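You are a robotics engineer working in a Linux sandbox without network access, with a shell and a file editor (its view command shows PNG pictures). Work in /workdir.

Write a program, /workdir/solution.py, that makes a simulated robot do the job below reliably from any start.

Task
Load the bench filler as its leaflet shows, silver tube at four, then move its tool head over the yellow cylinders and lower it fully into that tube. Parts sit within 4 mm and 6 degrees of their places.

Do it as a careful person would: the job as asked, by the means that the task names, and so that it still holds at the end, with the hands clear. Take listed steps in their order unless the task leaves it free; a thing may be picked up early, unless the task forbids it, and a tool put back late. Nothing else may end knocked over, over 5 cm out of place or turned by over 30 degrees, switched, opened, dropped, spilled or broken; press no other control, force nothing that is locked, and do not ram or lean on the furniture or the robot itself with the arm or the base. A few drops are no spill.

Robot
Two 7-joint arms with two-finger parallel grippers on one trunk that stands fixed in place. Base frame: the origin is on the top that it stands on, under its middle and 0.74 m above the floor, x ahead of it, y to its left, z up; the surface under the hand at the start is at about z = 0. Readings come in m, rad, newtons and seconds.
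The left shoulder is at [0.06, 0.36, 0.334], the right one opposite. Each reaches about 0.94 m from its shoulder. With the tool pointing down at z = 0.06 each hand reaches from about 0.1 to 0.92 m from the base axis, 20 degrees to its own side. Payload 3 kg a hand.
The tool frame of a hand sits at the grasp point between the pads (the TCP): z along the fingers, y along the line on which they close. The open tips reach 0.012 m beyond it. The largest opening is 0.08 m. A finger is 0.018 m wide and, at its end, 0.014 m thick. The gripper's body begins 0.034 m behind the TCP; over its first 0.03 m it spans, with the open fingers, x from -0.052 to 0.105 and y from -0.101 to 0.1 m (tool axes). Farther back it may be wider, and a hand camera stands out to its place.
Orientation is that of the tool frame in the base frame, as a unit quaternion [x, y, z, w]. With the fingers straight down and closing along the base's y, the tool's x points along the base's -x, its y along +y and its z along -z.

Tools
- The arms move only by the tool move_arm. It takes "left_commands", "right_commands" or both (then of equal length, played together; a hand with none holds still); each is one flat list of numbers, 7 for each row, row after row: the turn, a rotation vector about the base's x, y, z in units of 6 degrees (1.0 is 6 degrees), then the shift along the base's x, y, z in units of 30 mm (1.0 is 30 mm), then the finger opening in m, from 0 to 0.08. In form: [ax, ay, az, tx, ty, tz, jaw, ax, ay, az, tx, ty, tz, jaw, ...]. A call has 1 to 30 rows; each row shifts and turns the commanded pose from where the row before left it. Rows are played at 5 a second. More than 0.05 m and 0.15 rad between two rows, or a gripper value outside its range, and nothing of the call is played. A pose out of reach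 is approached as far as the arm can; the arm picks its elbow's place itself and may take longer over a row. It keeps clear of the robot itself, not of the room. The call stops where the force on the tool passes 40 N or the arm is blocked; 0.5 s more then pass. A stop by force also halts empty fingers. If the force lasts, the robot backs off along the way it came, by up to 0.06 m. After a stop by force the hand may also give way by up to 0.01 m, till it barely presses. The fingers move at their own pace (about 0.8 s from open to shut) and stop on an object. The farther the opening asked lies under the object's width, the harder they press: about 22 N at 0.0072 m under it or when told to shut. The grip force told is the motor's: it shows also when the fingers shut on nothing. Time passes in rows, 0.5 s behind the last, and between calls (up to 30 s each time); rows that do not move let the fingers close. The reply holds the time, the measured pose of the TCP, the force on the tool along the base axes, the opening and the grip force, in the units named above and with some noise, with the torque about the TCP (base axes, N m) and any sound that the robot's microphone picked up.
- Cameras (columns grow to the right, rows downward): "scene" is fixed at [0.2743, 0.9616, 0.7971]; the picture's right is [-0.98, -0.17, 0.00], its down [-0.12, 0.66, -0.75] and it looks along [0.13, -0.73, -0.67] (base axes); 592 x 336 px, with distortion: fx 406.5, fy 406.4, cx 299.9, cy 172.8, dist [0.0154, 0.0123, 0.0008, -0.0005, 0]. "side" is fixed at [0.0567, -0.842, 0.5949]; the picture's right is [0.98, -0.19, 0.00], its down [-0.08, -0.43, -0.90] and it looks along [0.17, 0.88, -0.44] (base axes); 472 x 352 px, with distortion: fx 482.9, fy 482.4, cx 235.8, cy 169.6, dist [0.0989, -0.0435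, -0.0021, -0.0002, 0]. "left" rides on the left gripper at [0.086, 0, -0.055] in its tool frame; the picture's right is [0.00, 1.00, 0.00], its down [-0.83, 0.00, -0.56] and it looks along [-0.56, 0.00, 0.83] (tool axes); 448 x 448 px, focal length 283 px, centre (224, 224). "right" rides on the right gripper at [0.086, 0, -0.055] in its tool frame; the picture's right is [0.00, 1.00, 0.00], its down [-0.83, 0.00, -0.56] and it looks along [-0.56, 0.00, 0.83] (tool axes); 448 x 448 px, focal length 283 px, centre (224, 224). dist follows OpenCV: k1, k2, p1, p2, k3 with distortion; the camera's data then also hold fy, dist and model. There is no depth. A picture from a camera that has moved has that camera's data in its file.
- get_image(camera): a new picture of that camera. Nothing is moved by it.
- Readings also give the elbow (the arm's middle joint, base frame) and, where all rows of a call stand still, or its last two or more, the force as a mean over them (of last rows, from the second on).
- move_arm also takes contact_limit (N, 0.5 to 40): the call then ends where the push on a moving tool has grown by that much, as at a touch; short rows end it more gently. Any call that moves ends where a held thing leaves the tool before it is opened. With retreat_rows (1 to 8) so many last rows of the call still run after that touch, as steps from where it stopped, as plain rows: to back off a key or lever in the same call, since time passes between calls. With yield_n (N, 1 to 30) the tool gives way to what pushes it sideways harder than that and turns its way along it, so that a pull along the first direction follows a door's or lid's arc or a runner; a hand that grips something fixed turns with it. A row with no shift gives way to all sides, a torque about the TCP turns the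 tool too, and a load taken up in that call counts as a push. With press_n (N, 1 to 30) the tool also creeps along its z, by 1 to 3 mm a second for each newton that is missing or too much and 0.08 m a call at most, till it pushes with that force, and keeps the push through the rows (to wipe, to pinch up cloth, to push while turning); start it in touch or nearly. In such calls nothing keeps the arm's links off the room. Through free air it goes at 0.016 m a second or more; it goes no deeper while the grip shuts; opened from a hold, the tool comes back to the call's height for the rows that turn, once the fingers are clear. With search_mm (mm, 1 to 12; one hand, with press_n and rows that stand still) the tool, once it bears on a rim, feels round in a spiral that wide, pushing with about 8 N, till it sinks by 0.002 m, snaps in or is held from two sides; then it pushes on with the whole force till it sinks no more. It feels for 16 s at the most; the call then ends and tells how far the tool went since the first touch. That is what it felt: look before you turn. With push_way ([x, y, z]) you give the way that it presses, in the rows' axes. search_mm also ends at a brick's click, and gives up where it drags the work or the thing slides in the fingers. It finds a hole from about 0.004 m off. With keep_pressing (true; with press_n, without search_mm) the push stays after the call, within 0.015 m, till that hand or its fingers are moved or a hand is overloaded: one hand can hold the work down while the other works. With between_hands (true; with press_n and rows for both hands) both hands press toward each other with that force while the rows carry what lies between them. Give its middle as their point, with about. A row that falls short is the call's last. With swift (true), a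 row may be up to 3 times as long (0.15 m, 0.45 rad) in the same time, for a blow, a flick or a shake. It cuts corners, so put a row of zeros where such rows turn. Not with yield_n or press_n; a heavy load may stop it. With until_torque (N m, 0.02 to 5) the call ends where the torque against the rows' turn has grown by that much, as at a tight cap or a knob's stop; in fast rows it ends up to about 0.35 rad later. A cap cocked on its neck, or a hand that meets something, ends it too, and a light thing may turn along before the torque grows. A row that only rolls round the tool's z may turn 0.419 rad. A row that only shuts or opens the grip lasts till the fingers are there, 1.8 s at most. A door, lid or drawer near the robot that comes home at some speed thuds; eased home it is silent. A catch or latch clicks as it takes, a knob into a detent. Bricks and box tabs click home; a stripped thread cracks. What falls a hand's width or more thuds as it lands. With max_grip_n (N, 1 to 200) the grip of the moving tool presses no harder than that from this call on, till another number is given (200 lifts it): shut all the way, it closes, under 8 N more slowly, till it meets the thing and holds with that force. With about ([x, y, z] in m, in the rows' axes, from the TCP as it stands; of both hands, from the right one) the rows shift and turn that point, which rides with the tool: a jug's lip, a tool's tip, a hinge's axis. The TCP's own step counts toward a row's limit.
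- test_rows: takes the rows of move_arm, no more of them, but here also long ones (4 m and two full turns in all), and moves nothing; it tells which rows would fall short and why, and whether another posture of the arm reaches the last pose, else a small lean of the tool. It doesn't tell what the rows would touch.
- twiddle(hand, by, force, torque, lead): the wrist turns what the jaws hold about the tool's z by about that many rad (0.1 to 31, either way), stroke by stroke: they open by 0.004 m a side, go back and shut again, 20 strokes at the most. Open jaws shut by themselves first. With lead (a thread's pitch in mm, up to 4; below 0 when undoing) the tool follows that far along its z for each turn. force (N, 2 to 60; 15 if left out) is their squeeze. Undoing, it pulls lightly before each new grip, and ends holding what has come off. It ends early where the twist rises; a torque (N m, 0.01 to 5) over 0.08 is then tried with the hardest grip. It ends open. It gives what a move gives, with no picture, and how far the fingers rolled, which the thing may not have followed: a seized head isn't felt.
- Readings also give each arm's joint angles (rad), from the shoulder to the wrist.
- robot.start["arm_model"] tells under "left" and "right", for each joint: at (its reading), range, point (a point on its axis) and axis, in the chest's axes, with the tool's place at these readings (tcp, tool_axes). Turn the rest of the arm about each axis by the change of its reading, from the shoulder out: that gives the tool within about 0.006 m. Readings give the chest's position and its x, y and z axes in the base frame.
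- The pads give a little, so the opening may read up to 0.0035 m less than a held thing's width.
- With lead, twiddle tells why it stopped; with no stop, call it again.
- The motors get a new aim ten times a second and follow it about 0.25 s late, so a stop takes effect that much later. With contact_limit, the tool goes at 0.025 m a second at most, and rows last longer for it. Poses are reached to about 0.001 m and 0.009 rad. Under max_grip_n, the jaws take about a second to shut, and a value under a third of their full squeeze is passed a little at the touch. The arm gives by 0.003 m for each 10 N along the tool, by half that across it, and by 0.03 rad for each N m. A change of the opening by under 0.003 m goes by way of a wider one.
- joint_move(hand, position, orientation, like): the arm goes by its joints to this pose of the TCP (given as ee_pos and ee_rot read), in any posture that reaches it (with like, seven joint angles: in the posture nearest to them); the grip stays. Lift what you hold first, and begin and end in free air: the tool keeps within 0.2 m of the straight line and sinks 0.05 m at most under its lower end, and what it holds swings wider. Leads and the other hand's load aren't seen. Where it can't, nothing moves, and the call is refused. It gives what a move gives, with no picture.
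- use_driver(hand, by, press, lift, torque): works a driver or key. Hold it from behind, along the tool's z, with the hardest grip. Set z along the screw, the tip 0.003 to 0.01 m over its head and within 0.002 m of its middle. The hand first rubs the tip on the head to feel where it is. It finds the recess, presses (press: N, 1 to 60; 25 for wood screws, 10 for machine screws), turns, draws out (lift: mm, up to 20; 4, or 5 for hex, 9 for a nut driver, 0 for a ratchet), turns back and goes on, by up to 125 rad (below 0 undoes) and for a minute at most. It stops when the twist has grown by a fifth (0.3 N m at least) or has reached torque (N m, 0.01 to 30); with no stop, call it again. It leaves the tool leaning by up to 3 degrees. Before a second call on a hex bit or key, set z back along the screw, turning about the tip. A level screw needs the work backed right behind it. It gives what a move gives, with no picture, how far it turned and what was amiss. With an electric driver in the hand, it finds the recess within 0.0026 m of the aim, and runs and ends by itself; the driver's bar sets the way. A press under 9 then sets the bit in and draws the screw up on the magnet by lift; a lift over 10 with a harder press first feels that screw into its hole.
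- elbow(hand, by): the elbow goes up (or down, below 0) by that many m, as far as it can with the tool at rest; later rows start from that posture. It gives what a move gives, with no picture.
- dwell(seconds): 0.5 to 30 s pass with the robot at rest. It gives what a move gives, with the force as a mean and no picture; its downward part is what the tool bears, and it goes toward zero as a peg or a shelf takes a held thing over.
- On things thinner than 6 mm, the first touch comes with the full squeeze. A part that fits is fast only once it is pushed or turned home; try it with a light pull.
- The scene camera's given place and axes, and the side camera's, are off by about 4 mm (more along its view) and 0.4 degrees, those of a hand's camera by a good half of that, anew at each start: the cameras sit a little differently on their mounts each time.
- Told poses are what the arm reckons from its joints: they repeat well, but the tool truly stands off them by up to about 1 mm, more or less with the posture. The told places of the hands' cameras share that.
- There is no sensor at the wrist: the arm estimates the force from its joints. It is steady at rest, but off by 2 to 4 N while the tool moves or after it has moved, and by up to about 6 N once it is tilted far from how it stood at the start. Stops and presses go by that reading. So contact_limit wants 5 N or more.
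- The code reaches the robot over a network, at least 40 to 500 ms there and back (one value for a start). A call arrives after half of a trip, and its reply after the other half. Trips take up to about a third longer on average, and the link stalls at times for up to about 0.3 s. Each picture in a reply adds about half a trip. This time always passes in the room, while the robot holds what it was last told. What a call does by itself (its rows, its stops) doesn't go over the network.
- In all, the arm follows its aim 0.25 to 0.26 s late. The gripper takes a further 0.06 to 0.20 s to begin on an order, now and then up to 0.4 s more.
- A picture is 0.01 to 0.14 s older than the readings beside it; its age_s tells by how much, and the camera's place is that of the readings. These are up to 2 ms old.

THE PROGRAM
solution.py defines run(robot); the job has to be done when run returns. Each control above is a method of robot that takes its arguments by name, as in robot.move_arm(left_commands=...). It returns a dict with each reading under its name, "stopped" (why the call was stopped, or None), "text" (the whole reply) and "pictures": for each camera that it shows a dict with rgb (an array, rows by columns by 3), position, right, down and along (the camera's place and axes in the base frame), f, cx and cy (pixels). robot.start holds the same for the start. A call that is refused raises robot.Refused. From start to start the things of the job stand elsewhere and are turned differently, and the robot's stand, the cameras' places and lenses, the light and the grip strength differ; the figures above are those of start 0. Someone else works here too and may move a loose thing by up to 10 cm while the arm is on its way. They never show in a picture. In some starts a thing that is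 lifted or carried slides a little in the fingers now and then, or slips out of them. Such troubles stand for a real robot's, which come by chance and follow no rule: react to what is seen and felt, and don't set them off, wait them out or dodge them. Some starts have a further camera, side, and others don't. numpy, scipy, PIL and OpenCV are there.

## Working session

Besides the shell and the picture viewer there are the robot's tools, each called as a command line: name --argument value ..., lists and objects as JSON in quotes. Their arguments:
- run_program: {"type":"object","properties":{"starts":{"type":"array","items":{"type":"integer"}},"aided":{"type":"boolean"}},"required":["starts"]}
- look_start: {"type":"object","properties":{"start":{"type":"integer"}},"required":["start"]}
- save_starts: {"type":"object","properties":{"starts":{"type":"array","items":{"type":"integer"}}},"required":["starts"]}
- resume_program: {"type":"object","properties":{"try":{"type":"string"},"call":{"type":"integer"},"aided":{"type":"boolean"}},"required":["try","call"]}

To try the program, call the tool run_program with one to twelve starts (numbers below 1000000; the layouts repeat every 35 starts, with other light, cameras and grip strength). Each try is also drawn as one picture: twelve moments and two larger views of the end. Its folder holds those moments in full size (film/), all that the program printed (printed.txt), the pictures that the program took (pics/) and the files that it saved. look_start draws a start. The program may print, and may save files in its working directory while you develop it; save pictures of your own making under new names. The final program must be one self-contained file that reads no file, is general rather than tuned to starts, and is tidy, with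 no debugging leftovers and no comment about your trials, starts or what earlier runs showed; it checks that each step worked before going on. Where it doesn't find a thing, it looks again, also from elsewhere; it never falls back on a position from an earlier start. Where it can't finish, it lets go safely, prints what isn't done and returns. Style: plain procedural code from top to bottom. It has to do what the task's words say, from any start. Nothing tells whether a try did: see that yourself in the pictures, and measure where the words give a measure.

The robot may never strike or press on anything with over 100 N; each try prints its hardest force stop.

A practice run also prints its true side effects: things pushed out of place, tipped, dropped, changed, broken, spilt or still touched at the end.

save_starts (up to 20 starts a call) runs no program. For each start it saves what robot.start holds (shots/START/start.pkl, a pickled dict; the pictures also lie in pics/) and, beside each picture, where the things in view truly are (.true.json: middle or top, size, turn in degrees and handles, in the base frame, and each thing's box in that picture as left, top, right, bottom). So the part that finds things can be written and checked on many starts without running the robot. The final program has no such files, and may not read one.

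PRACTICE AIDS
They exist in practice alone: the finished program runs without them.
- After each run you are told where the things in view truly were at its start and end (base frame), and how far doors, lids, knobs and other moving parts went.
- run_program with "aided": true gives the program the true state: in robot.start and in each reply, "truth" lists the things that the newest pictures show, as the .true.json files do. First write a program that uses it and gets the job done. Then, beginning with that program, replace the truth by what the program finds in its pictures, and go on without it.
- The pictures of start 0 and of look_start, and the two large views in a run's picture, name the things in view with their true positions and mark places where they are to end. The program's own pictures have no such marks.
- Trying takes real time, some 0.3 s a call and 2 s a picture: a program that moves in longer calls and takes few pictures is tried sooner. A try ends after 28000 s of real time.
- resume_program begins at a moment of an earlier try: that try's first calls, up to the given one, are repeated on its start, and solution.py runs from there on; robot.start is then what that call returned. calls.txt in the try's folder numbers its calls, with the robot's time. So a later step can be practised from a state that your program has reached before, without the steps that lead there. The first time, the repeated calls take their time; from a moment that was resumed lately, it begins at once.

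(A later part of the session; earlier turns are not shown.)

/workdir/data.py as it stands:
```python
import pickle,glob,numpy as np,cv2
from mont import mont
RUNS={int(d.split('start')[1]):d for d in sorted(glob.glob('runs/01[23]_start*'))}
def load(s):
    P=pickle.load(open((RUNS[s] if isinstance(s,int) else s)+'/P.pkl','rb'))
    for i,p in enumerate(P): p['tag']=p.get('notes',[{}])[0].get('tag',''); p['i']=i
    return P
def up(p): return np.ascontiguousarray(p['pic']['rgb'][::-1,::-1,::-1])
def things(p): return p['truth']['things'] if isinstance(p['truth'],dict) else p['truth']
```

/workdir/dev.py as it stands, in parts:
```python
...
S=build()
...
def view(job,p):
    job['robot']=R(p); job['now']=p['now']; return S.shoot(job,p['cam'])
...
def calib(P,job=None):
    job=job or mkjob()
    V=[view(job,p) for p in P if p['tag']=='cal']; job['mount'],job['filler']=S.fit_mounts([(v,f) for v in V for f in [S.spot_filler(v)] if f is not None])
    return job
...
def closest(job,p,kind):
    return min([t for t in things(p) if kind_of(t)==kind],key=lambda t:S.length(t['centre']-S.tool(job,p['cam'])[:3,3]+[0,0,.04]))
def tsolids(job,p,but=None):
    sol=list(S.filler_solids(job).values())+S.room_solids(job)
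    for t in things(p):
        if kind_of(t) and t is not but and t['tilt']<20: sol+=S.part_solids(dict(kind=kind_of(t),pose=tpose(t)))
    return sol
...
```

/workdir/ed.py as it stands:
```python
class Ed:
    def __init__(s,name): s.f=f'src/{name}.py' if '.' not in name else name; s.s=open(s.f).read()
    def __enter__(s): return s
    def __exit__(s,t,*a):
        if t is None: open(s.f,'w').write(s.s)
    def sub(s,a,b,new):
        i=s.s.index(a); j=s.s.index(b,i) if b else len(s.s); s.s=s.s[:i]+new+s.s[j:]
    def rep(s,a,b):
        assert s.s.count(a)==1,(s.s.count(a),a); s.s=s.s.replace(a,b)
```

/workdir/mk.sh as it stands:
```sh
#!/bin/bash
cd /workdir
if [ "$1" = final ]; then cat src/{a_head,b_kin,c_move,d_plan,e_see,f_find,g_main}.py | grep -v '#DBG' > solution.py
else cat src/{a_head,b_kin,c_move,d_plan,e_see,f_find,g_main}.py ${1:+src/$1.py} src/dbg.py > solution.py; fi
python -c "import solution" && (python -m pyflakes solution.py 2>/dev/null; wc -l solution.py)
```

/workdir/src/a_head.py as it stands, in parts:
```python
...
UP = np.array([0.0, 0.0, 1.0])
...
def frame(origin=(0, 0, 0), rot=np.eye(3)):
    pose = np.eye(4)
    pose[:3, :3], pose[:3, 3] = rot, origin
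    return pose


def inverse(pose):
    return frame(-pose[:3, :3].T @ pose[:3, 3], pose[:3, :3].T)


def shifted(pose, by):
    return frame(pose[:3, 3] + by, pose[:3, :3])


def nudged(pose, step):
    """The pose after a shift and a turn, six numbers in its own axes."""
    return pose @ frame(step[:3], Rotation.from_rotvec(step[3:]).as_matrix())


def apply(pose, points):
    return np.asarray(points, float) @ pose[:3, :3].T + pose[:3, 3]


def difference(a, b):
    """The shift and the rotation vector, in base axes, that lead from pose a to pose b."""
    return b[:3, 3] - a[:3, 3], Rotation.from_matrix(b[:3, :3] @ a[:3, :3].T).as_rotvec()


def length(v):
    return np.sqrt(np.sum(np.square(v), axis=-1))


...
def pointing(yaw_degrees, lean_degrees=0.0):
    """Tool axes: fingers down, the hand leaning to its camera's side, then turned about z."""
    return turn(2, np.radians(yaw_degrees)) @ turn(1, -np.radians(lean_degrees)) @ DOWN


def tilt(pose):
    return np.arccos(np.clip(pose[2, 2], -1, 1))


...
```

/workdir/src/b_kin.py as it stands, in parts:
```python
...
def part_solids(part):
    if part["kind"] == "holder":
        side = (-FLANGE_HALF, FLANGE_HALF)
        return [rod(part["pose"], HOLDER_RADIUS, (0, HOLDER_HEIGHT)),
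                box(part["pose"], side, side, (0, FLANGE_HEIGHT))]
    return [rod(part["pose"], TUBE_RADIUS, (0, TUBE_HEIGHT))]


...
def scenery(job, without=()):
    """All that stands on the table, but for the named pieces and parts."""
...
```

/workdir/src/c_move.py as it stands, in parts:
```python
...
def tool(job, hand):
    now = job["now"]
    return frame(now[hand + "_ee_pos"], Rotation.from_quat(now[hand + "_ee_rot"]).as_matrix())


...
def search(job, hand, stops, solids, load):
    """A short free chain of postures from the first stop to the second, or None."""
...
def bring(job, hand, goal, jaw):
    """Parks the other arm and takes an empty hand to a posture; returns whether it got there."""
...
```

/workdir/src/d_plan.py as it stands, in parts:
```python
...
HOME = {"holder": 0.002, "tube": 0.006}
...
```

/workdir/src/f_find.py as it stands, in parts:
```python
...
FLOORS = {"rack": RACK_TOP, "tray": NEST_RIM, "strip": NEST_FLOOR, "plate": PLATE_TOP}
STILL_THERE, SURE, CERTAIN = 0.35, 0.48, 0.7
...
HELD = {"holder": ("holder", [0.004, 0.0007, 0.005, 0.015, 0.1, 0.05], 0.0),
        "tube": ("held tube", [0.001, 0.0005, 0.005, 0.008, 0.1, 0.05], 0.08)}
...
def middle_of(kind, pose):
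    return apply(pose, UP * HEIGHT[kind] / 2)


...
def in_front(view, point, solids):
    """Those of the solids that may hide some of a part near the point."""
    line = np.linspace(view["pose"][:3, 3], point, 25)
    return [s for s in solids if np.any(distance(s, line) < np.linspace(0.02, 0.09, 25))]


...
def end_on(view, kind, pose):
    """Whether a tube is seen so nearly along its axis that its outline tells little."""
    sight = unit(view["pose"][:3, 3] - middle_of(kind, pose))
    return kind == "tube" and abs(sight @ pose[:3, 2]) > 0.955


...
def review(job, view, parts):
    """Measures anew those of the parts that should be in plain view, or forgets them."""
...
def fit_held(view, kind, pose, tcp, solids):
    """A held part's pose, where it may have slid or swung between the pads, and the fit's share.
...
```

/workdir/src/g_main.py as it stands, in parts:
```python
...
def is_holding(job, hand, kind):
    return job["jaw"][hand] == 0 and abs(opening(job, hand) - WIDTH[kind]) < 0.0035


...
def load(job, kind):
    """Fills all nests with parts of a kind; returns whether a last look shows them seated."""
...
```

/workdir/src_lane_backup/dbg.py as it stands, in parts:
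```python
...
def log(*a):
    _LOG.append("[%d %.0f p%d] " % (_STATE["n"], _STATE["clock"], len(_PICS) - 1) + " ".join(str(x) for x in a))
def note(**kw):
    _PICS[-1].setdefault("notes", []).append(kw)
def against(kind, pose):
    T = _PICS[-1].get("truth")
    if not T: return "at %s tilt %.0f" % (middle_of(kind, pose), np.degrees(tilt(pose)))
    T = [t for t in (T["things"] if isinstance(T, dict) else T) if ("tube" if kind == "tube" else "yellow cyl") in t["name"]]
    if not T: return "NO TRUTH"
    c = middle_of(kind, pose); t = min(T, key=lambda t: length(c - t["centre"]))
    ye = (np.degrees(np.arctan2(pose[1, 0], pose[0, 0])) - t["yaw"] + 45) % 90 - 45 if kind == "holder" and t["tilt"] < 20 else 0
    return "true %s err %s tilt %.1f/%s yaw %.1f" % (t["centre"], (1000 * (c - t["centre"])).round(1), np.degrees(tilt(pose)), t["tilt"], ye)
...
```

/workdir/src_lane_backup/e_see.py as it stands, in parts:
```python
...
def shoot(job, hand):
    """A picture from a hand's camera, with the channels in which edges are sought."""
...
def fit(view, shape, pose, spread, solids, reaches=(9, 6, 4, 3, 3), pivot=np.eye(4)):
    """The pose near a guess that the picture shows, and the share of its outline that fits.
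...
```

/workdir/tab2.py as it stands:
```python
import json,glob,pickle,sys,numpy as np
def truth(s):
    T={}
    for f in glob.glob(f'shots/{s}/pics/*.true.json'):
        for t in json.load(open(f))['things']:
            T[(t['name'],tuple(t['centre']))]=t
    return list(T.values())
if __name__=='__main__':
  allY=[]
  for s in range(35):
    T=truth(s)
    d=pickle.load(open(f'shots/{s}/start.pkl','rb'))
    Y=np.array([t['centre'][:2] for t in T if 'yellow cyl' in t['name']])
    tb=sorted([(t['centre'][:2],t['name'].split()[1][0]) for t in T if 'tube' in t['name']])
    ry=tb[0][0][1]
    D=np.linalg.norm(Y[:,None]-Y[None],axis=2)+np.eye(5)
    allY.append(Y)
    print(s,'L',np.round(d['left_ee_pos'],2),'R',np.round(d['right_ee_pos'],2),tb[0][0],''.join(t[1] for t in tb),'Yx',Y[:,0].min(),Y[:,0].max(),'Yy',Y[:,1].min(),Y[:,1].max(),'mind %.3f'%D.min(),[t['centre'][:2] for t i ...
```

View /workdir/v/b.png

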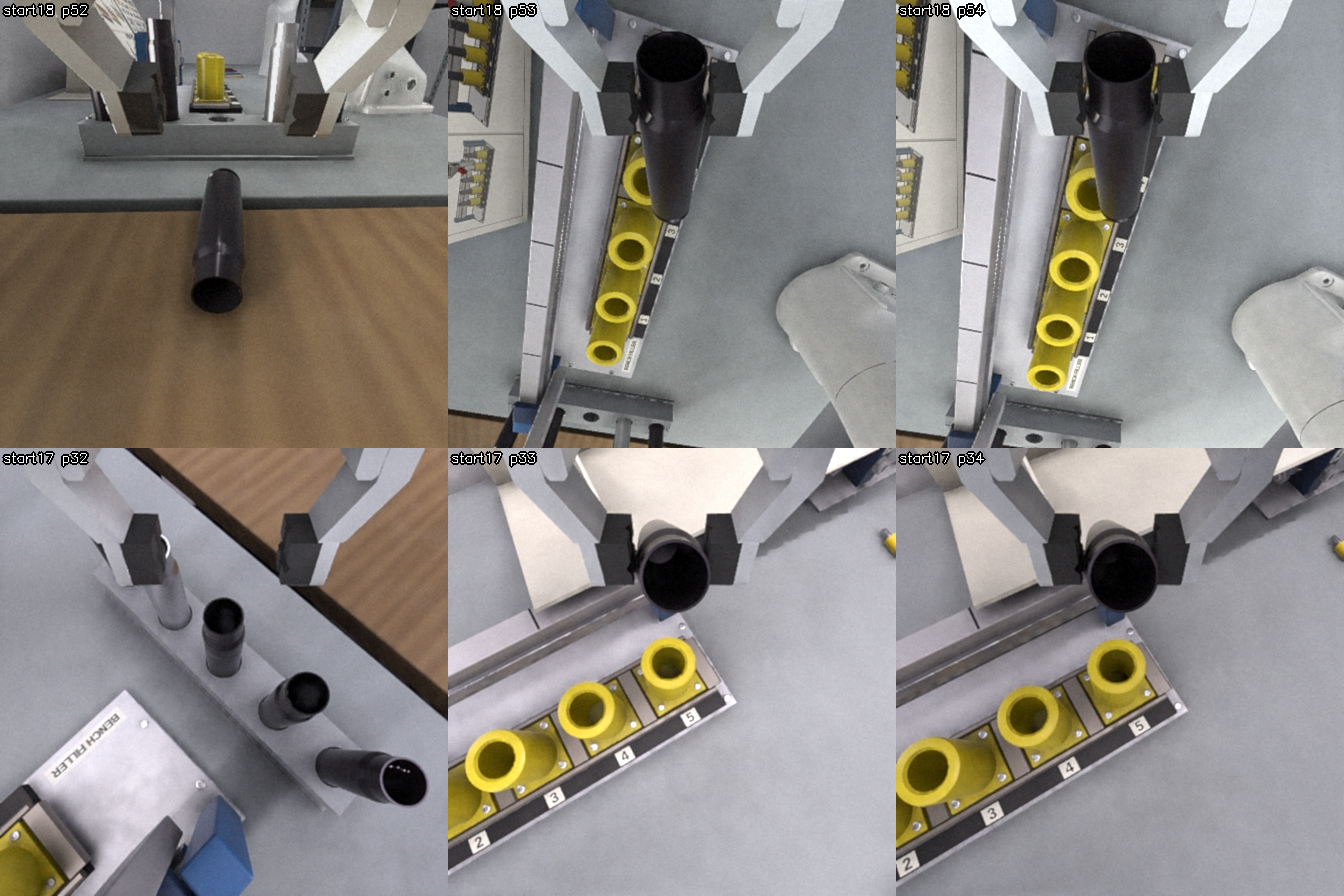

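```bash
cd /workdir && cat > t31.py <<'E'
import glob,re,numpy as np
rows=[]
for d in sorted(glob.glob('runs/01[5-9]*')+glob.glob('runs/02*')):
    try: L=open(d+'/log.txt').read().split('\n')
    except: continue
    kind=None
    for l in L:
        m=re.search(r'CARRY (\w+) \d+ \w+ cost \S+ \[([^\]]*)\] \[([^\]]*)\]',l)
        if m: kind=m[1]; z=float(m[2].split()[2]); ax=m[3]; first=True
        m=re.search(r'p(\d+)\] +held share (\S+) change \[([^\]]*)\] \[([^\]]*)\] true .* err \[([^\]]*)\] tilt (\S+)/(\S+)',l)
        if m and kind=='tube':
            rows.append((d[5:],int(m[1]),float(m[2]),z,np.abs(np.array(m[4].split(),float)).max(),np.array(m[5].split(),float),m[6],m[7],first,ax)); first=False
s=np.array([r[2] for r in rows]); print(len(s),np.percentile(s,[0,2,5,10,25,50]))
for r in rows:
    if r[2]<0.55 or (r[3]<0.06 and r[8]): print(r)
E
python t31.py
```

```text
345 [0.   0.   0.   0.   0.76 0.82]
('019_start0', 37, 0.88, 0.017, np.float64(1.0), array([-0.3, -0.4,  0.5]), '1.2', '0', True, '-0. -0. -1.')
('019_start0', 133, 0.96, 0.017, np.float64(3.1), array([-0.4, -0.1,  0.1]), '3.5', '3', True, ' 0.08  0.25 -0.97')
('019_start1', 37, 0.8, 0.017, np.float64(1.6), array([ 0.9, -0.2, -3.4]), '0.6', '1', True, '-0. -0. -1.')
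('019_start3', 37, 0.87, 0.0174, np.float64(0.8), array([ 0.1,  0.3, -0.6]), '0.5', '0', True, ' 0.25  0.04 -0.97')
('019_start3', 117, 0.79, 0.017, np.float64(0.0), array([-0. ,  0.8, -0.5]), '89.8', '90', True, ' 0. -0. -1.')
('019_start3', 121, 0.78, 0.0169, np.float64(0.8), array([-0.2,  0.1, -3.9]), '0.3', '1', True, ' 0.13 -0.22 -0.97')
('019_start6', 69, 0.91, 0.017, np.float64(5.1), array([-3.5, -5.7, -9.5]), '5.9', '1', True, ' 0.01 -0.5  -0.87')
('020_start11', 172, 0.0, 0.017, np.float64(0.0), array([0.3, 2.2, 2.9]), '0.1', '1', True, '-0.09 -0.49 -0.87')
('020_start11', 173, 0.0, 0.017, np.float64(0.0), array([0. , 2. , 3.2]), '0.2', '1', False, '-0.09 -0.49 -0.87')
('020_start12', 62, 0.0, 0.017, np.float64(0.0), array([1.1, 2. , 1.8]), '0.1', '4', True, ' 0.01 -0.5  -0.87')
('020_start12', 63, 0.0, 0.017, np.float64(0.0), array([1. , 2.1, 2. ]), '0.2', '4', False, ' 0.01 -0.5  -0.87')
('020_start12', 64, 0.0, 0.017, np.float64(0.0), array([0.3, 2.2, 1.9]), '0.1', '4', False, ' 0.01 -0.5  -0.87')
('020_start12', 65, 0.0, 0.017, np.float64(0.0), array([ 0.4,  2. , -0.5]), '0.0', '4', False, ' 0.01 -0.5  -0.87')
('020_start12', 66, 0.0, 0.017, np.float64(0.0), array([-0.1,  1.3, -3.5]), '0.2', '4', False, ' 0.01 -0.5  -0.87')
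('020_start12', 67, 0.0, 0.017, np.float64(0.0), array([ 0.3,  1.7, -4. ]), '0.7', '4', False, ' 0.01 -0.5  -0.87')
('020_start12', 68, 0.0, 0.017, np.float64(0.0), array([ 0.3,  1.7, -4. ]), '0.7', '4', False, ' 0.01 -0.5  -0.87')
('020_start12', 69, 0.0, 0.017, np.float64(0.0), array([-4.2, -2.5, -6.5]), '0.2', '11', False, ' 0.01 -0.5  -0.87')
('020_start12', 70, 0.0, 0.017, np.float64(0.0), array([-5. , -3.5, -7.2]), '0.2', '13', False, ' 0.01 -0.5  -0.87')
('020_start12', 71, 0.0, 0.017, np.float64(0.0), array([-7. , -4.4, -6.9]), '0.3', '17', False, ' 0.01 -0.5  -0.87')
('020_start12', 72, 0.0, 0.017, np.float64(0.0), array([-8.8, -5.2, -8. ]), '1.0', '20', False, ' 0.01 -0.5  -0.87')
('020_start12', 73, 0.0, 0.017, np.float64(0.0), array([-8.1, -4.8, -8.3]), '0.1', '20', False, ' 0.01 -0.5  -0.87')
('020_start12', 74, 0.0, 0.017, np.float64(0.0), array([-8.6, -5.7, -7.7]), '0.8', '20', False, ' 0.01 -0.5  -0.87')
('020_start12', 75, 0.0, 0.017, np.float64(0.0), array([-8.4, -5.1, -7.9]), '0.3', '20', False, ' 0.01 -0.5  -0.87')
('020_start12', 76, 0.0, 0.017, np.float64(0.0), array([-7.5, -7.9, -8.1]), '0.1', '21', False, ' 0.01 -0.5  -0.87')
('020_start12', 77, 0.0, 0.017, np.float64(0.0), array([-7.1, -7.2, -8.5]), '0.1', '21', False, ' 0.01 -0.5  -0.87')
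('020_start12', 78, 0.0, 0.017, np.float64(0.0), array([-6.7, -8.2, -8.7]), '0.1', '21', False, ' 0.01 -0.5  -0.87')
('020_start12', 100, 0.0, 0.017, np.float64(0.0), array([ 0.1, -0.9,  0.6]), '0.1', '1', True, ' 0.23  0.12 -0.97')
('020_start12', 101, 0.0, 0.017, np.float64(0.0), array([ 0.5, -0.9,  0.6]), '0.1', '1', False, ' 0.23  0.12 -0.97')
('020_start12', 106, 0.0, 0.017, np.float64(0.0), array([-0.2, -0.6,  1. ]), '0.1', '0', True, '-0.33 -0.38 -0.87')
('020_start12', 107, 0.0, 0.017, np.float64(0.0), array([-0.4, -0.8,  0.5]), '0.1', '0', False, '-0.33 -0.38 -0.87')
('020_start12', 145, 0.81, 0.017, np.float64(0.1), array([ 0.7,  0.2, -0.4]), '0.1', '0', True, ' 0.  0. -1.')
('020_start14', 78, 0.8, 0.017, np.float64(0.2), array([0.7, 0.3, 0.4]), '90.2', '90', True, ' 0. -0. -1.')
('020_start14', 83, 0.0, 0.0172, np.float64(0.0), array([0.3, 0.1, 1.9]), '0.2', '0', True, '-0.26  0.   -0.97')
('020_start14', 84, 0.0, 0.0172, np.float64(0.0), array([0.5, 0. , 1.5]), '0.2', '0', False, '-0.26  0.   -0.97')
('022_start17', 33, 0.45, 0.1068, np.float64(2.4), array([-24.6,  11.2, -24.4]), '3.2', '44', True, ' 0.24 -0.24 -0.94')
('022_start17', 34, 0.46, 0.1068, np.float64(1.1), array([-25.4,  10.7, -25.2]), '1.6', '47', False, ' 0.24 -0.24 -0.94')
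('022_start17', 35, 0.47, 0.1068, np.float64(1.4), array([-25.8,  11.9, -26.2]), '1.5', '49', False, ' 0.24 -0.24 -0.94')
('022_start17', 47, 0.0, 0.1068, np.float64(0.0), array([ 1.6,  3.1, -2.1]), '0.2', '2', True, ' 0.1  -0.09 -0.99')
('022_start17', 48, 0.0, 0.1068, np.float64(0.0), array([ 1.6,  3.3, -1.1]), '0.2', '2', False, ' 0.1  -0.09 -0.99')
('022_start17', 49, 0.0, 0.1068, np.float64(0.0), array([ 1.9,  3.5, -2. ]), '0.2', '2', False, ' 0.1  -0.09 -0.99')
('022_start17', 50, 0.0, 0.1068, np.float64(0.0), array([ 2.5,  4.7, -2.2]), '0.0', '3', False, ' 0.1  -0.09 -0.99')
('022_start17', 51, 0.0, 0.1068, np.float64(0.0), array([ 1.9,  5. , -1.4]), '0.1', '3', False, ' 0.1  -0.09 -0.99')
('022_start17', 52, 0.0, 0.1068, np.float64(0.0), array([ 3.1,  3.9, -2.5]), '0.1', '2', False, ' 0.1  -0.09 -0.99')
('022_start17', 53, 0.0, 0.1068, np.float64(0.0), array([ 2.4,  3.4, -3. ]), '0.3', '2', False, ' 0.1  -0.09 -0.99')
('022_start17', 54, 0.0, 0.1068, np.float64(0.0), array([-0.7,  5.4, -3.3]), '0.1', '2', False, ' 0.1  -0.09 -0.99')
('022_start17', 55, 0.0, 0.1068, np.float64(0.0), array([-0.6,  4.5, -3. ]), '0.1', '2', False, ' 0.1  -0.09 -0.99')
('022_start17', 56, 0.0, 0.1068, np.float64(0.0), array([-0.5,  4.3, -2.7]), '0.1', '2', False, ' 0.1  -0.09 -0.99')
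('022_start18', 53, 0.0, 0.0189, np.float64(0.0), array([  6.8, -25.3,  -5.5]), '0.1', '45', True, '-0.04 -0.4  -0.92')
('022_start18', 54, 0.0, 0.0189, np.float64(0.0), array([  7.4, -25.9,  -4.9]), '0.1', '45', False, '-0.04 -0.4  -0.92')
('022_start20', 61, 0.83, 0.017, np.float64(0.2), array([-0. , -1.4,  0. ]), '89.9', '90', True, ' 0. -0. -1.')
('022_start20', 71, 0.0, 0.017, np.float64(0.0), array([ 0.6, -0.5,  0.6]), '0.2', '1', True, '-0.26  0.43 -0.87')
('022_start20', 72, 0.0, 0.017, np.float64(0.0), array([-0. , -0.8,  0.5]), '0.2', '1', False, '-0.26  0.43 -0.87')
('022_start5', 71, 0.9, 0.017, np.float64(0.1), array([-0.5,  0.5,  0.6]), '90.0', '90', True, ' 0. -0. -1.')
('022_start5', 75, 0.87, 0.017, np.float64(6.1), array([0.4, 0.5, 0.2]), '6.8', '7', True, '-0.41  0.71 -0.57')
```

```bash
cd /workdir && cat > t32.py <<'E'
from dev import *
from multiprocessing import Pool
cases={'022_start18':(53,54),'022_start17':(33,35,47,50),'020_start12':(62,69,72,100,106,145),'020_start11':(172,),'020_start14':(83,78),'022_start20':(71,61),'019_start6':(69,),'019_start3':(37,121),'022_start5':(75,)}
def work(d):
    P=load('runs/'+d); job=calib(P); out=[]
    for i in cases[d]:
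        p=P[i]; v=view(job,p); tcp=S.tool(job,p['cam']); t=closest(job,p,'tube')
        sol=S.in_front(v,np.array(t['centre']),tsolids(job,p,t))
        shape,spread,_=S.HELD['tube']; res=[]
        t0=time.time()
        for lean in range(-100,101,8):
          for h in (0.102,0.108):
            pose=tcp@S.inverse(S.frame(S.UP*h,S.pointing(0,lean)))
            axes=np.column_stack([np.cross(tcp[:3,1],pose[:3,2]),tcp[:3,1],pose[:3,2]]); pads=S.frame(tcp[:3,3],axes)
            f,sh=S.fit(v,shape,pose,spread,sol,(16,11,7,4,3,3),S.inverse(pose)@pads)
            ax=tcp[:3,:3].T@f[:3,2]
            res.append((round(float(sh),2),lean,round(float(np.degrees(np.arctan2(-ax[0],-ax[2])))),round(float(1000*S.length(S.middle_of('tube',f)-t['centre'])),1),int(S.end_on(v,'tube',f))))
        res.sort(reverse=True)
        c=S.apply(S.inverse(tcp),t['centre'])
        out.append(f"{d} p{i} true lean {np.degrees(np.arctan2(c[0],c[2])):.0f} h {57.5+1000*S.length(c):.0f} {time.time()-t0:.1f}s best {res[:3]} other {[r for r in res if abs(r[2]-res[0][2])>12][:1]}")
    return out
with Pool(2) as pool:
    for o in pool.map(work,cases): print('\n'.join(o))
E
OMP_NUM_THREADS=1 python t32.py
```

```text
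022_start18 p53 true lean -22 h 107 2.7s best [(0.84, -36, -15, 1.5, 0), (0.83, -28, -15, 2.1, 0), (0.82, -12, -14, 3.5, 0)] other [(0.5, -60, -49, 22.8, 1)]
022_start18 p54 true lean -22 h 108 2.6s best [(0.77, -36, -15, 1.5, 0), (0.74, -36, -15, 2.1, 0), (0.73, -28, -15, 2.1, 0)] other [(0.49, -68, -68, 40.0, 1)]
022_start17 p33 true lean -52 h 104 2.1s best [(0.38, -84, -75, 18.4, 1), (0.37, -92, -90, 30.6, 0), (0.35, -92, -83, 22.6, 0)] other [(0.37, -92, -90, 30.6, 0)]
022_start17 p35 true lean -52 h 103 2.1s best [(0.38, -84, -92, 32.6, 0), (0.38, -92, -93, 33.2, 0), (0.37, -100, -93, 33.5, 0)] other [(0.32, -60, -61, 7.5, 1)]
022_start17 p47 true lean -75 h 100 2.4s best [(0.82, -76, -76, 1.5, 1), (0.81, -76, -76, 1.7, 1), (0.72, -84, -83, 8.1, 1)] other [(0.62, -60, -60, 12.3, 1)]
022_start17 p50 true lean -77 h 100 2.5s best [(0.72, -84, -85, 8.9, 0), (0.71, -76, -78, 1.4, 1), (0.71, -76, -78, 1.3, 1)] other [(0.68, -68, -69, 11.3, 1)]
020_start12 p62 true lean -57 h 104 2.6s best [(0.67, -68, -67, 4.3, 1), (0.62, -60, -64, 10.8, 1), (0.62, -60, -64, 10.7, 1)] other [(0.47, -52, -42, 15.8, 1)]
020_start12 p69 true lean -61 h 96 2.6s best [(0.6, -68, -68, 4.0, 1), (0.47, -76, -69, 4.6, 1), (0.46, -84, -70, 5.9, 1)] other [(0.45, -44, -43, 14.0, 1)]
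020_start12 p72 true lean -69 h 95 3.3s best [(0.41, -76, -75, 5.2, 1), (0.41, -84, -75, 5.1, 1), (0.4, -52, -73, 7.5, 1)] other [(0.32, -60, -62, 5.0, 1)]
020_start12 p100 true lean -69 h 103 2.1s best [(0.67, -76, -77, 4.0, 1), (0.64, -60, -62, 11.2, 1), (0.62, -60, -58, 9.6, 1)] other [(0.64, -60, -62, 11.2, 1)]
020_start12 p106 true lean -54 h 103 2.0s best [(0.65, -60, -64, 9.3, 1), (0.59, -60, -65, 6.7, 1), (0.54, -68, -72, 12.7, 1)] other [(0.52, -92, -77, 18.3, 1)]
020_start12 p145 true lean -84 h 103 2.8s best [(0.84, -92, -90, 1.5, 0), (0.82, -100, -90, 1.7, 0), (0.57, -84, -86, 3.4, 0)] other [(0.34, -52, -56, 21.0, 1)]
020_start11 p172 true lean -53 h 106 2.2s best [(0.69, -84, -66, 10.9, 1), (0.66, -92, -77, 17.0, 1), (0.65, -100, -77, 18.2, 1)] other [(0.58, -92, -79, 20.0, 1)]
020_start14 p83 true lean -70 h 103 2.3s best [(0.63, -76, -77, 2.5, 1), (0.61, -60, -63, 10.7, 1), (0.6, -92, -87, 15.0, 0)] other [(0.61, -60, -63, 10.7, 1)]
020_start14 p78 true lean -84 h 101 2.8s best [(0.65, -76, -84, 10.2, 0), (0.64, -68, -84, 10.5, 0), (0.64, -76, -84, 10.1, 0)] other [(0.25, -60, -59, 18.3, 1)]
022_start20 p71 true lean -54 h 103 2.4s best [(0.78, -92, -72, 13.4, 1), (0.77, -76, -74, 16.0, 1), (0.77, -84, -72, 13.4, 1)] other [(0.62, -44, -47, 9.0, 1)]
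022_start20 p61 true lean 10 h 62 2.7s best [(0.49, 92, 85, 29.9, 0), (0.48, 76, 83, 34.4, 0), (0.47, 84, 84, 32.2, 0)] other [(0.42, -84, -79, 30.2, 1)]
019_start6 p69 true lean -55 h 105 2.5s best [(0.66, -60, -62, 4.7, 1), (0.65, -60, -61, 4.4, 1), (0.65, -76, -74, 14.5, 1)] other [(0.64, -92, -78, 18.3, 1)]
019_start3 p37 true lean -70 h 102 3.8s best [(0.77, -76, -76, 2.6, 1), (0.65, -60, -59, 11.5, 1), (0.63, -60, -62, 12.5, 1)] other [(0.65, -60, -59, 11.5, 1)]
019_start3 p121 true lean -69 h 103 3.5s best [(0.72, -60, -60, 12.8, 1), (0.69, -76, -78, 3.5, 1), (0.67, -60, -61, 12.0, 1)] other [(0.69, -76, -78, 3.5, 1)]
022_start5 p75 true lean 25 h 104 2.4s best [(0.86, 28, 28, 0.4, 0), (0.86, 20, 28, 0.3, 0), (0.79, -20, 26, 2.6, 0)] other [(0.45, 44, 46, 15.2, 0)]
```

```bash
cd /workdir && python - <<'E'
from ed import Ed
with Ed('d_plan') as e:
    e.rep('''    leans = range(-30, 31, 10) if standing else (-90, -75, -60, -30, 0, 20, 35, 45, 55, 90)
''','''    leans = range(-30, 31, 10) if standing else LEANS + BLIND_LEANS * (kind == "holder" or to_lie)
''')
    e.rep('''    standing = tilt(part["pose"]) < 0.3
    leans''','''    standing, to_lie = tilt(part["pose"]) < 0.3, bool(tilt(target) > 1)
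    leans''')
    e.rep('LOWER_GRIPS[kind] * bool(tilt(target) > 1)','LOWER_GRIPS[kind] * to_lie')
    e.rep('''        seen_end_on = kind == "tube" and 40 < lean < 75 and tilt(target) < 1
''','')
    e.rep('+ 1.2 * seen_end_on + 0.6','+ 0.8 * (lean in BLIND_LEANS) + 0.6')
    e.rep('''# Where the foot of a carried''','''# Degrees between the fingers and a lying part; at the blind ones the camera looks along it.
LEANS, BLIND_LEANS = (-90, -30, 0, 20, 35, 45, 55, 65, 90), (-75, -60)

# Where the foot of a carried''')
with Ed('f_find') as e:
    e.rep('point)[1] < 0.65','point)[1] < 0.85')
    e.sub('def fit_held(',None,'''def fit_held(view, kind, pose, tcp, solids):
    """A held part's pose, where it may have slid or swung between the pads, and if it is clear.

    Of fits that are about as good, the one that assumes the least swing is taken. A tube whose
    outline fits nowhere points roughly at the camera.
    """
    def swung(swing, slide=0.0):
        return shifted(nudged(pads, [0, 0, 0, 0, swing, 0]), -UP * slide) @ inverse(pivot)

    shape, spread, as_good = HELD[kind]
    axes = np.column_stack([np.cross(tcp[:3, 1], pose[:3, 2]), tcp[:3, 1], pose[:3, 2]])
    pads = frame(tcp[:3, 3], Rotation.from_matrix(axes).as_matrix())
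    solids, pivot = in_front(view, middle_of(kind, pose), solids), inverse(pose) @ pads
    fits = [fit(view, shape, pose, [2e-4, 2e-4, 0.002, 0.002, 0.002, 0.01], solids, (6, 4, 3, 3), pivot)]
    for swings in [SLIGHT_SWINGS] + [WIDE_SWINGS] * (kind == "tube"):
        fits += [fit(view, shape, swung(swing, slide), spread, solids, (16, 11, 7, 4, 3, 3), pivot)
                 for slide in (0, 0.006, 0.014) for swing in swings]
        best = max(share for _, share in fits)
        if best > CERTAIN:
            break
    found = fits[0][0] if fits[0][1] > best - as_good else next(f for f, share in fits if share > best - 0.02)
    log("  held share %.2f" % best, "change", *[v.round(1) for v in np.array(difference(pose, found)) * [[1000], [57.3]]], against(kind, found))  #DBG
    if kind == "tube" and (best < 0.55 or end_on(view, kind, found)):
        x, _, z = apply(inverse(pads), view["pose"][:3, 3])
        log("UNCLEAR")  #DBG
        return swung(np.arctan(x / z)), False
    return found if best > 0.4 else pose, True
''')
    e.rep('''
# A loose tube's fit is tried''','''SLIGHT_SWINGS = (0, -0.05, 0.05, -0.13, 0.13, -0.28, 0.28)
WIDE_SWINGS = np.outer(np.arange(0.4, 1.7, 0.14), (-1, 1)).ravel()

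# A loose tube's fit is tried''')
with Ed('g_main') as e:
    e.rep('scenery({**job, "parts": []}, ["tray"])','scenery({**job, "parts": []}, FLOORS)')
    e.rep('job["filler"], ["tray"]','job["filler"], ["tray", "strip"]')
    e.sub('    pose, share = fit_held(','    held = part_solids(','''    pose, part["clear"] = fit_held(view, kind, tcp @ part["grip"], tcp, scenery(job))
    part["grip"] = inverse(tcp) @ pose
''')
    e.rep('''{"kind": kind, "pose": tcp @ part["grip"]}''','''{"kind": kind, "pose": pose}''')
    e.rep('''    part["grip"] = inverse(tool(job, hand)) @ found
''','''    part.update(grip=inverse(tool(job, hand)) @ found, clear=True)
''')
    e.rep('''    for _ in range(8):
        if not is_holding(job, hand, kind):
            break''','''    for _ in range(8):
        if not is_holding(job, hand, kind) or not (part["clear"] or tilt(target) > 1):
            break''')
    e.rep('''        if (tool(job, hand) - goal)[2, 3] < HOME[kind]:
            return True''','''        off = (tool(job, hand) - goal)[:3, 3]
        if off[2] < HOME[kind] and length(off[:2]) < 0.01:
            return True''')
    e.rep('(-0.3, -0.05), (-0.15, 0.4)):','(-0.3, -0.05), (-0.15, 0.4), (0.05, 0.6)):')
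    e.rep('''    if not bring(job, hand, plan["hover"], 0):
        return
    for goal''','''    expected = middle_of(part["kind"], part["pose"])
    if not bring(job, hand, plan["hover"], 0):
        return
    review(job, shoot(job, hand), [part])
    note(tag="push")  #DBG
    if not is_known(job, part) or length(middle_of(part["kind"], part["pose"]) - expected) > 0.008:
        return
    for goal''')
    e.rep('''    review(job, view, [other for other in job["parts"] if other is part])''','''    review(job, view, [part] * is_known(job, part))''')
with Ed('f_find') as e:
    e.rep('''def forget(job, part):''','''def is_known(job, part):
    return any(other is part for other in job["parts"])


def forget(job, part):''')
E
sed -n 1,60p t_rec.py; cat sim.py | head -60; python - <<'E'
import glob,re,numpy as np
s=[]
for d in sorted(glob.glob('/workdir/runs/01[5-9]*')+glob.glob('/workdir/runs/02*')):
    kind=None
    try: L=open(d+'/log.txt')
    except: continue
    for l in L:
        m=re.search(r'CARRY (\w+)',l)
        if m: kind=m[1]
        m=re.search(r'held share (\S+)',l)
        if m and kind=='tube' and float(m[1])>0: s.append(float(m[1]))
print(sorted(s)[:30])
E
```

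```text
# closed-loop recovery test: toy physics for drops and pushes, the real planner
from sim import *
import toy,mujoco,os
from toy2 import cls
from multiprocessing import Pool
def sample(i):
    rng=np.random.default_rng(i); y0=rng.choice([.45,.55,.4,.5,.35],p=np.array([20,7,3,3,2])/35); k=rng.integers(5); nest=5-k
    order=[2,1,3,4,0]; seated=tuple(range(nest+1,6)); racked=order[k+1:]; x=-0.005+(order[k]-2)*0.058; yn=S.NEST_Y[nest]
    side=0.14 if x>0 or rng.random()<0.5 else -0.1
    if i>=1000: side=-0.1
    W=np.array([(x,.375,.08),(side,.34,.13),(side,.2,.13),(0,yn,.11)]); L=np.cumsum([0,*S.length(np.diff(W,axis=0))]); m=toy.model(y0,seated,racked,1e-4,1)
    while True:
        s=rng.uniform(0,L[-1]); j=np.searchsorted(L,s)-1; u=S.unit(W[j+1]-W[j]); p,r=toy.drop(m,W[j]+u*(s-L[j]),u*rng.uniform(0.03,0.2),rng)
        if p[2]>0 and abs(r[2,2])<0.95: return y0,seated,racked,p,r
def sim_push(y0,seated,racked,F,part,plan):
    m=toy.model(y0,seated,racked,1e-4,1,finger=True); d=mujoco.MjData(m); G=S.inverse(F); T=G@part['pose']@S.frame((0,0,.0575))
    wx=lambda R_:np.roll(Rotation.from_matrix(R_).as_quat(),1)
    d.qpos[:3]=T[:3,3]; d.qpos[3:7]=wx(T[:3,:3]); P=G@plan['pose']; d.mocap_quat[0]=d.qpos[10:14]=wx(P[:3,:3]); d.qpos[7:10]=P[:3,3]; n=int(S.length(plan['way'])/0.02/0.01)
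    for k in range(n+150):
        d.mocap_pos[0]=P[:3,3]+plan['way']*min(k/n,1); mujoco.mj_step(m,d,5)
    R_=np.zeros(9); mujoco.mju_quat2Mat(R_,d.qpos[3:7]); return d.qpos[:3].copy(),R_.reshape(3,3)
def pose_of(F,p,r):
    a=r[:,2]; return F@S.laid('tube',p,np.arctan2(a[1],a[0]),np.arccos(a[2]))
def desc(p,r): return f'({100*p[0]:.0f},{100*p[1]:.0f},{100*p[2]:.0f} h{np.degrees(np.arctan2(r[1,2],r[0,2])):.0f}'+(f' t{np.degrees(np.arccos(r[2,2])):.0f})' if abs(r[2,2])>.1 else ')')
def setup(i):
    y0,seated,racked,p,r=sample(i); job=newjob(y0); F=job['filler']; job['busy']='left'
    for n in range(5): add(job,'holder',S.seat(F,'holder',n+1),'seated')
    for n in seated: add(job,'tube',S.seat(F,'tube',n),'seated',n==4)
    nest=5-len(seated)
    for j,k in enumerate(racked): add(job,'tube',S.rack_slots(job)[k],'seated',nest==5 and j==0)['slot']=k
    return job,add(job,'tube',pose_of(F,p,r),'lying',nest==4),y0,p,r
def one(i):
    t=time.time(); job,part,y0,p,r=setup(i); F=job['filler']; out=[f'{i} {cls(p,r,y0)} y{100*y0:.0f} '+desc(p,r)]; ok=False
    for it in range(16):
        plan=S.next_move(job,'tube')
        if not plan: break
        h=plan['hand']; job['busy']=h
        if plan['part'] is not part: plan['part']['pose']=plan.get('target',plan['part']['pose']); out.append('.' if 'target' in plan else 'PUSHOTHER'); continue
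        if os.environ.get('ROUTE') and not reach(job,plan): out.append('NOROUTE'); continue
        if 'way' in plan:
            tubes=[q for q in S.parts_of(job,'tube') if q is not part]
            p,r=sim_push(y0,[S.seated_at(job,q) for q in tubes],[q['slot'] for q in tubes if not S.seated_at(job,q)],F,part,plan); part['pose']=pose_of(F,p,r)
            out.append(f"P{h[0]}[{100*plan['way'][0]:.0f},{100*plan['way'][1]:.0f}]"+desc(p,r))
            if p[2]<0: break
        else:
            part['pose']=plan['target']; ok=bool(S.seated_at(job,part)); out.append(f"{'N' if ok else 'L' if S.tilt(plan['target'])>1 else 'S'}{h[0]}{plan['cost']:.0f}")
            if ok: break
    if not ok and len(out)>7: out=out[:5]+['...']+out[-2:]
    return ok,('ok ' if ok else 'XX ')+' '.join(out)+f' {time.time()-t:.0f}s'
if __name__=='__main__':
    a=sys.argv[1]; ids=range(*map(int,a.split(':'))) if ':' in a else map(int,a.split(','))
    R_=[]
    with Pool(2) as P:
        for r in P.imap(one,list(ids)): R_.append(r[0]); print(r[1],flush=True)
    print(sum(R_),len(R_))
# kinematic stand-in for planning tests
from dev import *
from tab2 import truth
import pickle,itertools
from scipy.spatial.transform import Rotation
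D0=pickle.load(open('shots/0/start.pkl','rb'))
def setq(job,h,q):
    T=S.tool_at(job,h,q); job['now'].update({h+'_joint angles':q,h+'_ee_pos':T[:3,3],h+'_ee_rot':Rotation.from_matrix(T[:3,:3]).as_quat()}); job['aim'][h]=T
def setjaw(job,h,w): job['now'][h+'_gripper_width']=job['jaw'][h]=w
def newjob(y0):
    job=mkjob(); job.update(now={},aim={},jaw={},range=np.array(D0['arm_model']['left']['range']),trouble={h:[] for h in S.HANDS},busy='right',random=np.random.default_rng(0),filler=S.frame((0.36,y0-0.255,0)))
    job['last seen']=None; job['dead ends']=[]
    for h in S.HANDS: setq(job,h,S.PARKED); setjaw(job,h,0.08)
    return job
def add(job,kind,pose,state,silver=False):
    p=dict(name=next(job['names']),kind=kind,pose=pose,state=state,silver=silver); job['parts'].append(p); return p
def layout(s):
    T=truth(s); y0=round([t for t in T if 'tube' in t['name']][0]['centre'][1]-0.12,3); job=newjob(y0)
    for t in T:
        if 'yellow cyl' in t['name']: add(job,'holder',S.frame((*t['centre'][:2],0),S.turn(2,np.radians(t['yaw']))),'standing')
    for i,g in enumerate(S.rack_slots(job)): add(job,'tube',g,'seated',i==1)
    return job,y0
def yawlean(pose): return int(round(np.degrees(np.arctan2(-pose[0,1],pose[1,1])))),int(round(np.degrees(np.arctan2(-pose[2,0],-pose[2,2]))))
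def move(job,plan):
    h,part=plan['hand'],plan['part']; kind=part['kind']; out={}
    setq(job,S.OTHER[h],S.PARKED); job['busy']=h; setjaw(job,h,S.PICK_JAW[kind])
    stops=[]
    def swing(job,hand,q,l=0): stops.append(q); setq(job,hand,q); return True
    S.swing_to=swing
    ok=S.travel(job,h,plan['hover']); setq(job,h,plan['hover']); S.forget(job,part); grip=S.inverse(plan['pose'])@part['pose']; setjaw(job,h,S.WIDTH[kind])
    poses=[plan['target']@S.frame(rot=S.turn(2,np.radians(sp)))@S.inverse(grip) for sp in range(0,360,S.SYMMETRY[kind])]
    o=S.plan_hovers(job,h,poses,S.PUT_JAW[kind],S.LEAST_RISE[kind],S.RISE[kind]); txt=f'{h[0]}{plan["cost"]:.1f}{yawlean(plan["pose"])}'
    if not ok: txt+='NOROUTE1'
    if not o: txt+='NOPUT'
    else:
        part['grip']=grip; t=time.time(); stops[:]=list(S.plan_bypass(job,h,part,plan['target'])); txt+=f' {time.time()-t:.0f}s'; ok=True
        if not stops: ok=S.travel(job,h,o[0][3],S.part_balls(kind,grip)); txt+=' GEN'
        setq(job,h,stops[-1] if ok else o[0][3])
        Q=[plan['hover']]+stops; path=np.vstack([[S.apply(S.tool_at(job,h,q),grip[:3,3]) for q in np.linspace(a,b,8)] for a,b in zip(Q,Q[1:])]) if ok else np.zeros((1,3))
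        txt+=f' n{len(stops)} z{100*path[:,2].max():.0f} L{100*S.length(np.diff(path,axis=0)).sum():.0f}'+('' if ok else 'NOROUTE2'); job['path']=path
    part['pose']=plan['target']; part['state']='seated'; job['parts'].append(part)
    return txt.replace(', ',',')
def reach(job,plan):
    h=plan['hand']; setq(job,S.OTHER[h],S.PARKED); job['busy']=h; setjaw(job,h,0)
    def swing(job,hand,q,l=0): setq(job,hand,q); return True
    S.swing_to=swing
    return S.travel(job,h,plan['hover'])
[0.45, 0.46, 0.47, 0.59, 0.65, 0.67, 0.67, 0.68, 0.69, 0.69, 0.7, 0.7, 0.7, 0.7, 0.7, 0.71, 0.71, 0.71, 0.71, 0.71, 0.72, 0.72, 0.72, 0.72, 0.72, 0.73, 0.73, 0.73, 0.73, 0.74]
```

```bash
cd /workdir && sed -i 's/best < 0.55 or end_on/best < 0.51 or end_on/' src/f_find.py && ./mk.sh && time OMP_NUM_THREADS=1 timeout 560 python t_rec.py 1000:1030 | cut -c1-200
```

```text
2100 solution.py
XX 1000 H y45 (-1,33,1 h-7) Pl[12,-0](10,33,1 h-7) Pl[2,0](11,33,1 h-8) Pl[-3,-1](9,32,1 h-12) Pl[3,0](12,32,1 h-14) Pl[-3,-1](9,32,1 h-20) Pl[2,0](11,32,1 h-21) 37s
ok 1001 ok y55 (-33,49,1 h-149) Nl4 0s
ok 1002 ok y45 (-15,33,1 h-178) Sl3 Nl1 10s
ok 1003 T y45 (4,-3,11 h-33 t77) Nl3 2s
ok 1004 B y45 (-17,16,1 h-153) . . Pl[1,-3](-15,12,1 h-153) Pl[1,-3](-13,8,1 h-153) Ll4 Nr2 22s
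ok 1005 E y45 (-10,10,1 h-119) Pl[-4,-7](-13,3,1 h-122) Nl4 2s
XX 1006 B y45 (-21,17,1 h-82) . . . . 28s
ok 1007 ok y45 (-12,1,1 h-164) Sl2 Nl1 5s
ok 1008 E y45 (-7,27,1 h-96) . Pl[-7,0](-16,28,1 h-96) Ll4 Nr2 15s
XX 1009 T y45 (0,37,5 h-176) Pl[12,0](7,33,1 h-177) Pl[3,0](9,33,1 h-178) Pl[2,0](11,33,1 h-178) . ... Pl[-3,-1](9,33,1 h172) Pl[3,-0](12,33,1 h171) 43s
ok 1010 ok y45 (-42,-10,1 h131) Nr3 0s
XX 1011 C y45 (4,28,2 h-67) . . . . ... Pl[-0,4](5,27,2 h-43) Pl[4,-1](6,25,2 h-61) 29s
ok 1012 E y45 (-11,1,2 h-179 t98) Nl3 0s
ok 1013 B y40 (-17,20,1 h-161) Pl[0,-7](-15,14,1 h-161) Ll4 Nl2 3s
ok 1014 ok y45 (-40,-9,1 h125) Nr3 0s
ok 1015 B y45 (-23,25,1 h-81) Pl[4,-5](-21,22,1 h-87) . Pl[2,-3](-21,22,1 h-86) Pl[2,-3](-20,19,1 h-90) Pl[2,-3](-19,17,1 h-92) Pl[3,-6](-18,12,1 h-104) . . Pr[2,2](-17,13,1 h-103) Pl[2,-3](-17,11,1 h
ok 1016 B y45 (-14,22,1 h154) Pl[-2,-4](-17,16,1 h154) Ll5 Nr3 4s
ok 1017 T y50 (4,-2,11 h-23 t75) Nl3 0s
ok 1018 ok y55 (-13,-12,1 h174) Nl3 0s
ok 1019 ok y45 (-12,-2,1 h161) Nr3 0s
ok 1020 ok y55 (-13,33,1 h174) Sl2 Nl2 2s
XX 1021 C y45 (3,30,2 h-51) . . 6s
ok 1022 B y45 (-24,-1,1 h136) Lr3 Nr2 2s
ok 1023 ok y45 (-30,-17,1 h142) Pl[6,8](-22,-7,1 h142) Sl2 Nl1 4s
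ok 1024 ok y45 (-27,-15,1 h154) Ll3 Nr3 3s
XX 1025 C y40 (2,28,2 h-90) Pl[3,0](5,28,2 h-90) . 5s
XX 1026 T y45 (4,31,5 h-62 t36) . 2s
ok 1027 B y45 (-17,27,1 h-83) Ll4 Nl2 3s
XX 1028 H y40 (-5,24,2 h-40) Pl[1,2](-3,26,2 h-40) Pl[4,5](0,30,2 h-39) Pl[-3,-3](-4,25,2 h-39) Pl[2,2](-3,26,2 h-50) ... Pl[7,-2](4,24,2 h-51) Pl[2,-2](6,23,2 h-53) 16s
ok 1029 B y40 (-12,25,1 h-108) Pl[1,-3](-12,23,1 h-108) Pl[-1,-4](-13,20,1 h-108) Pl[-4,-11](-17,9,1 h-108) Nl1 7s
22 30
real	2m24.040s
user	4m26.366s
sys	0m0.159s
```

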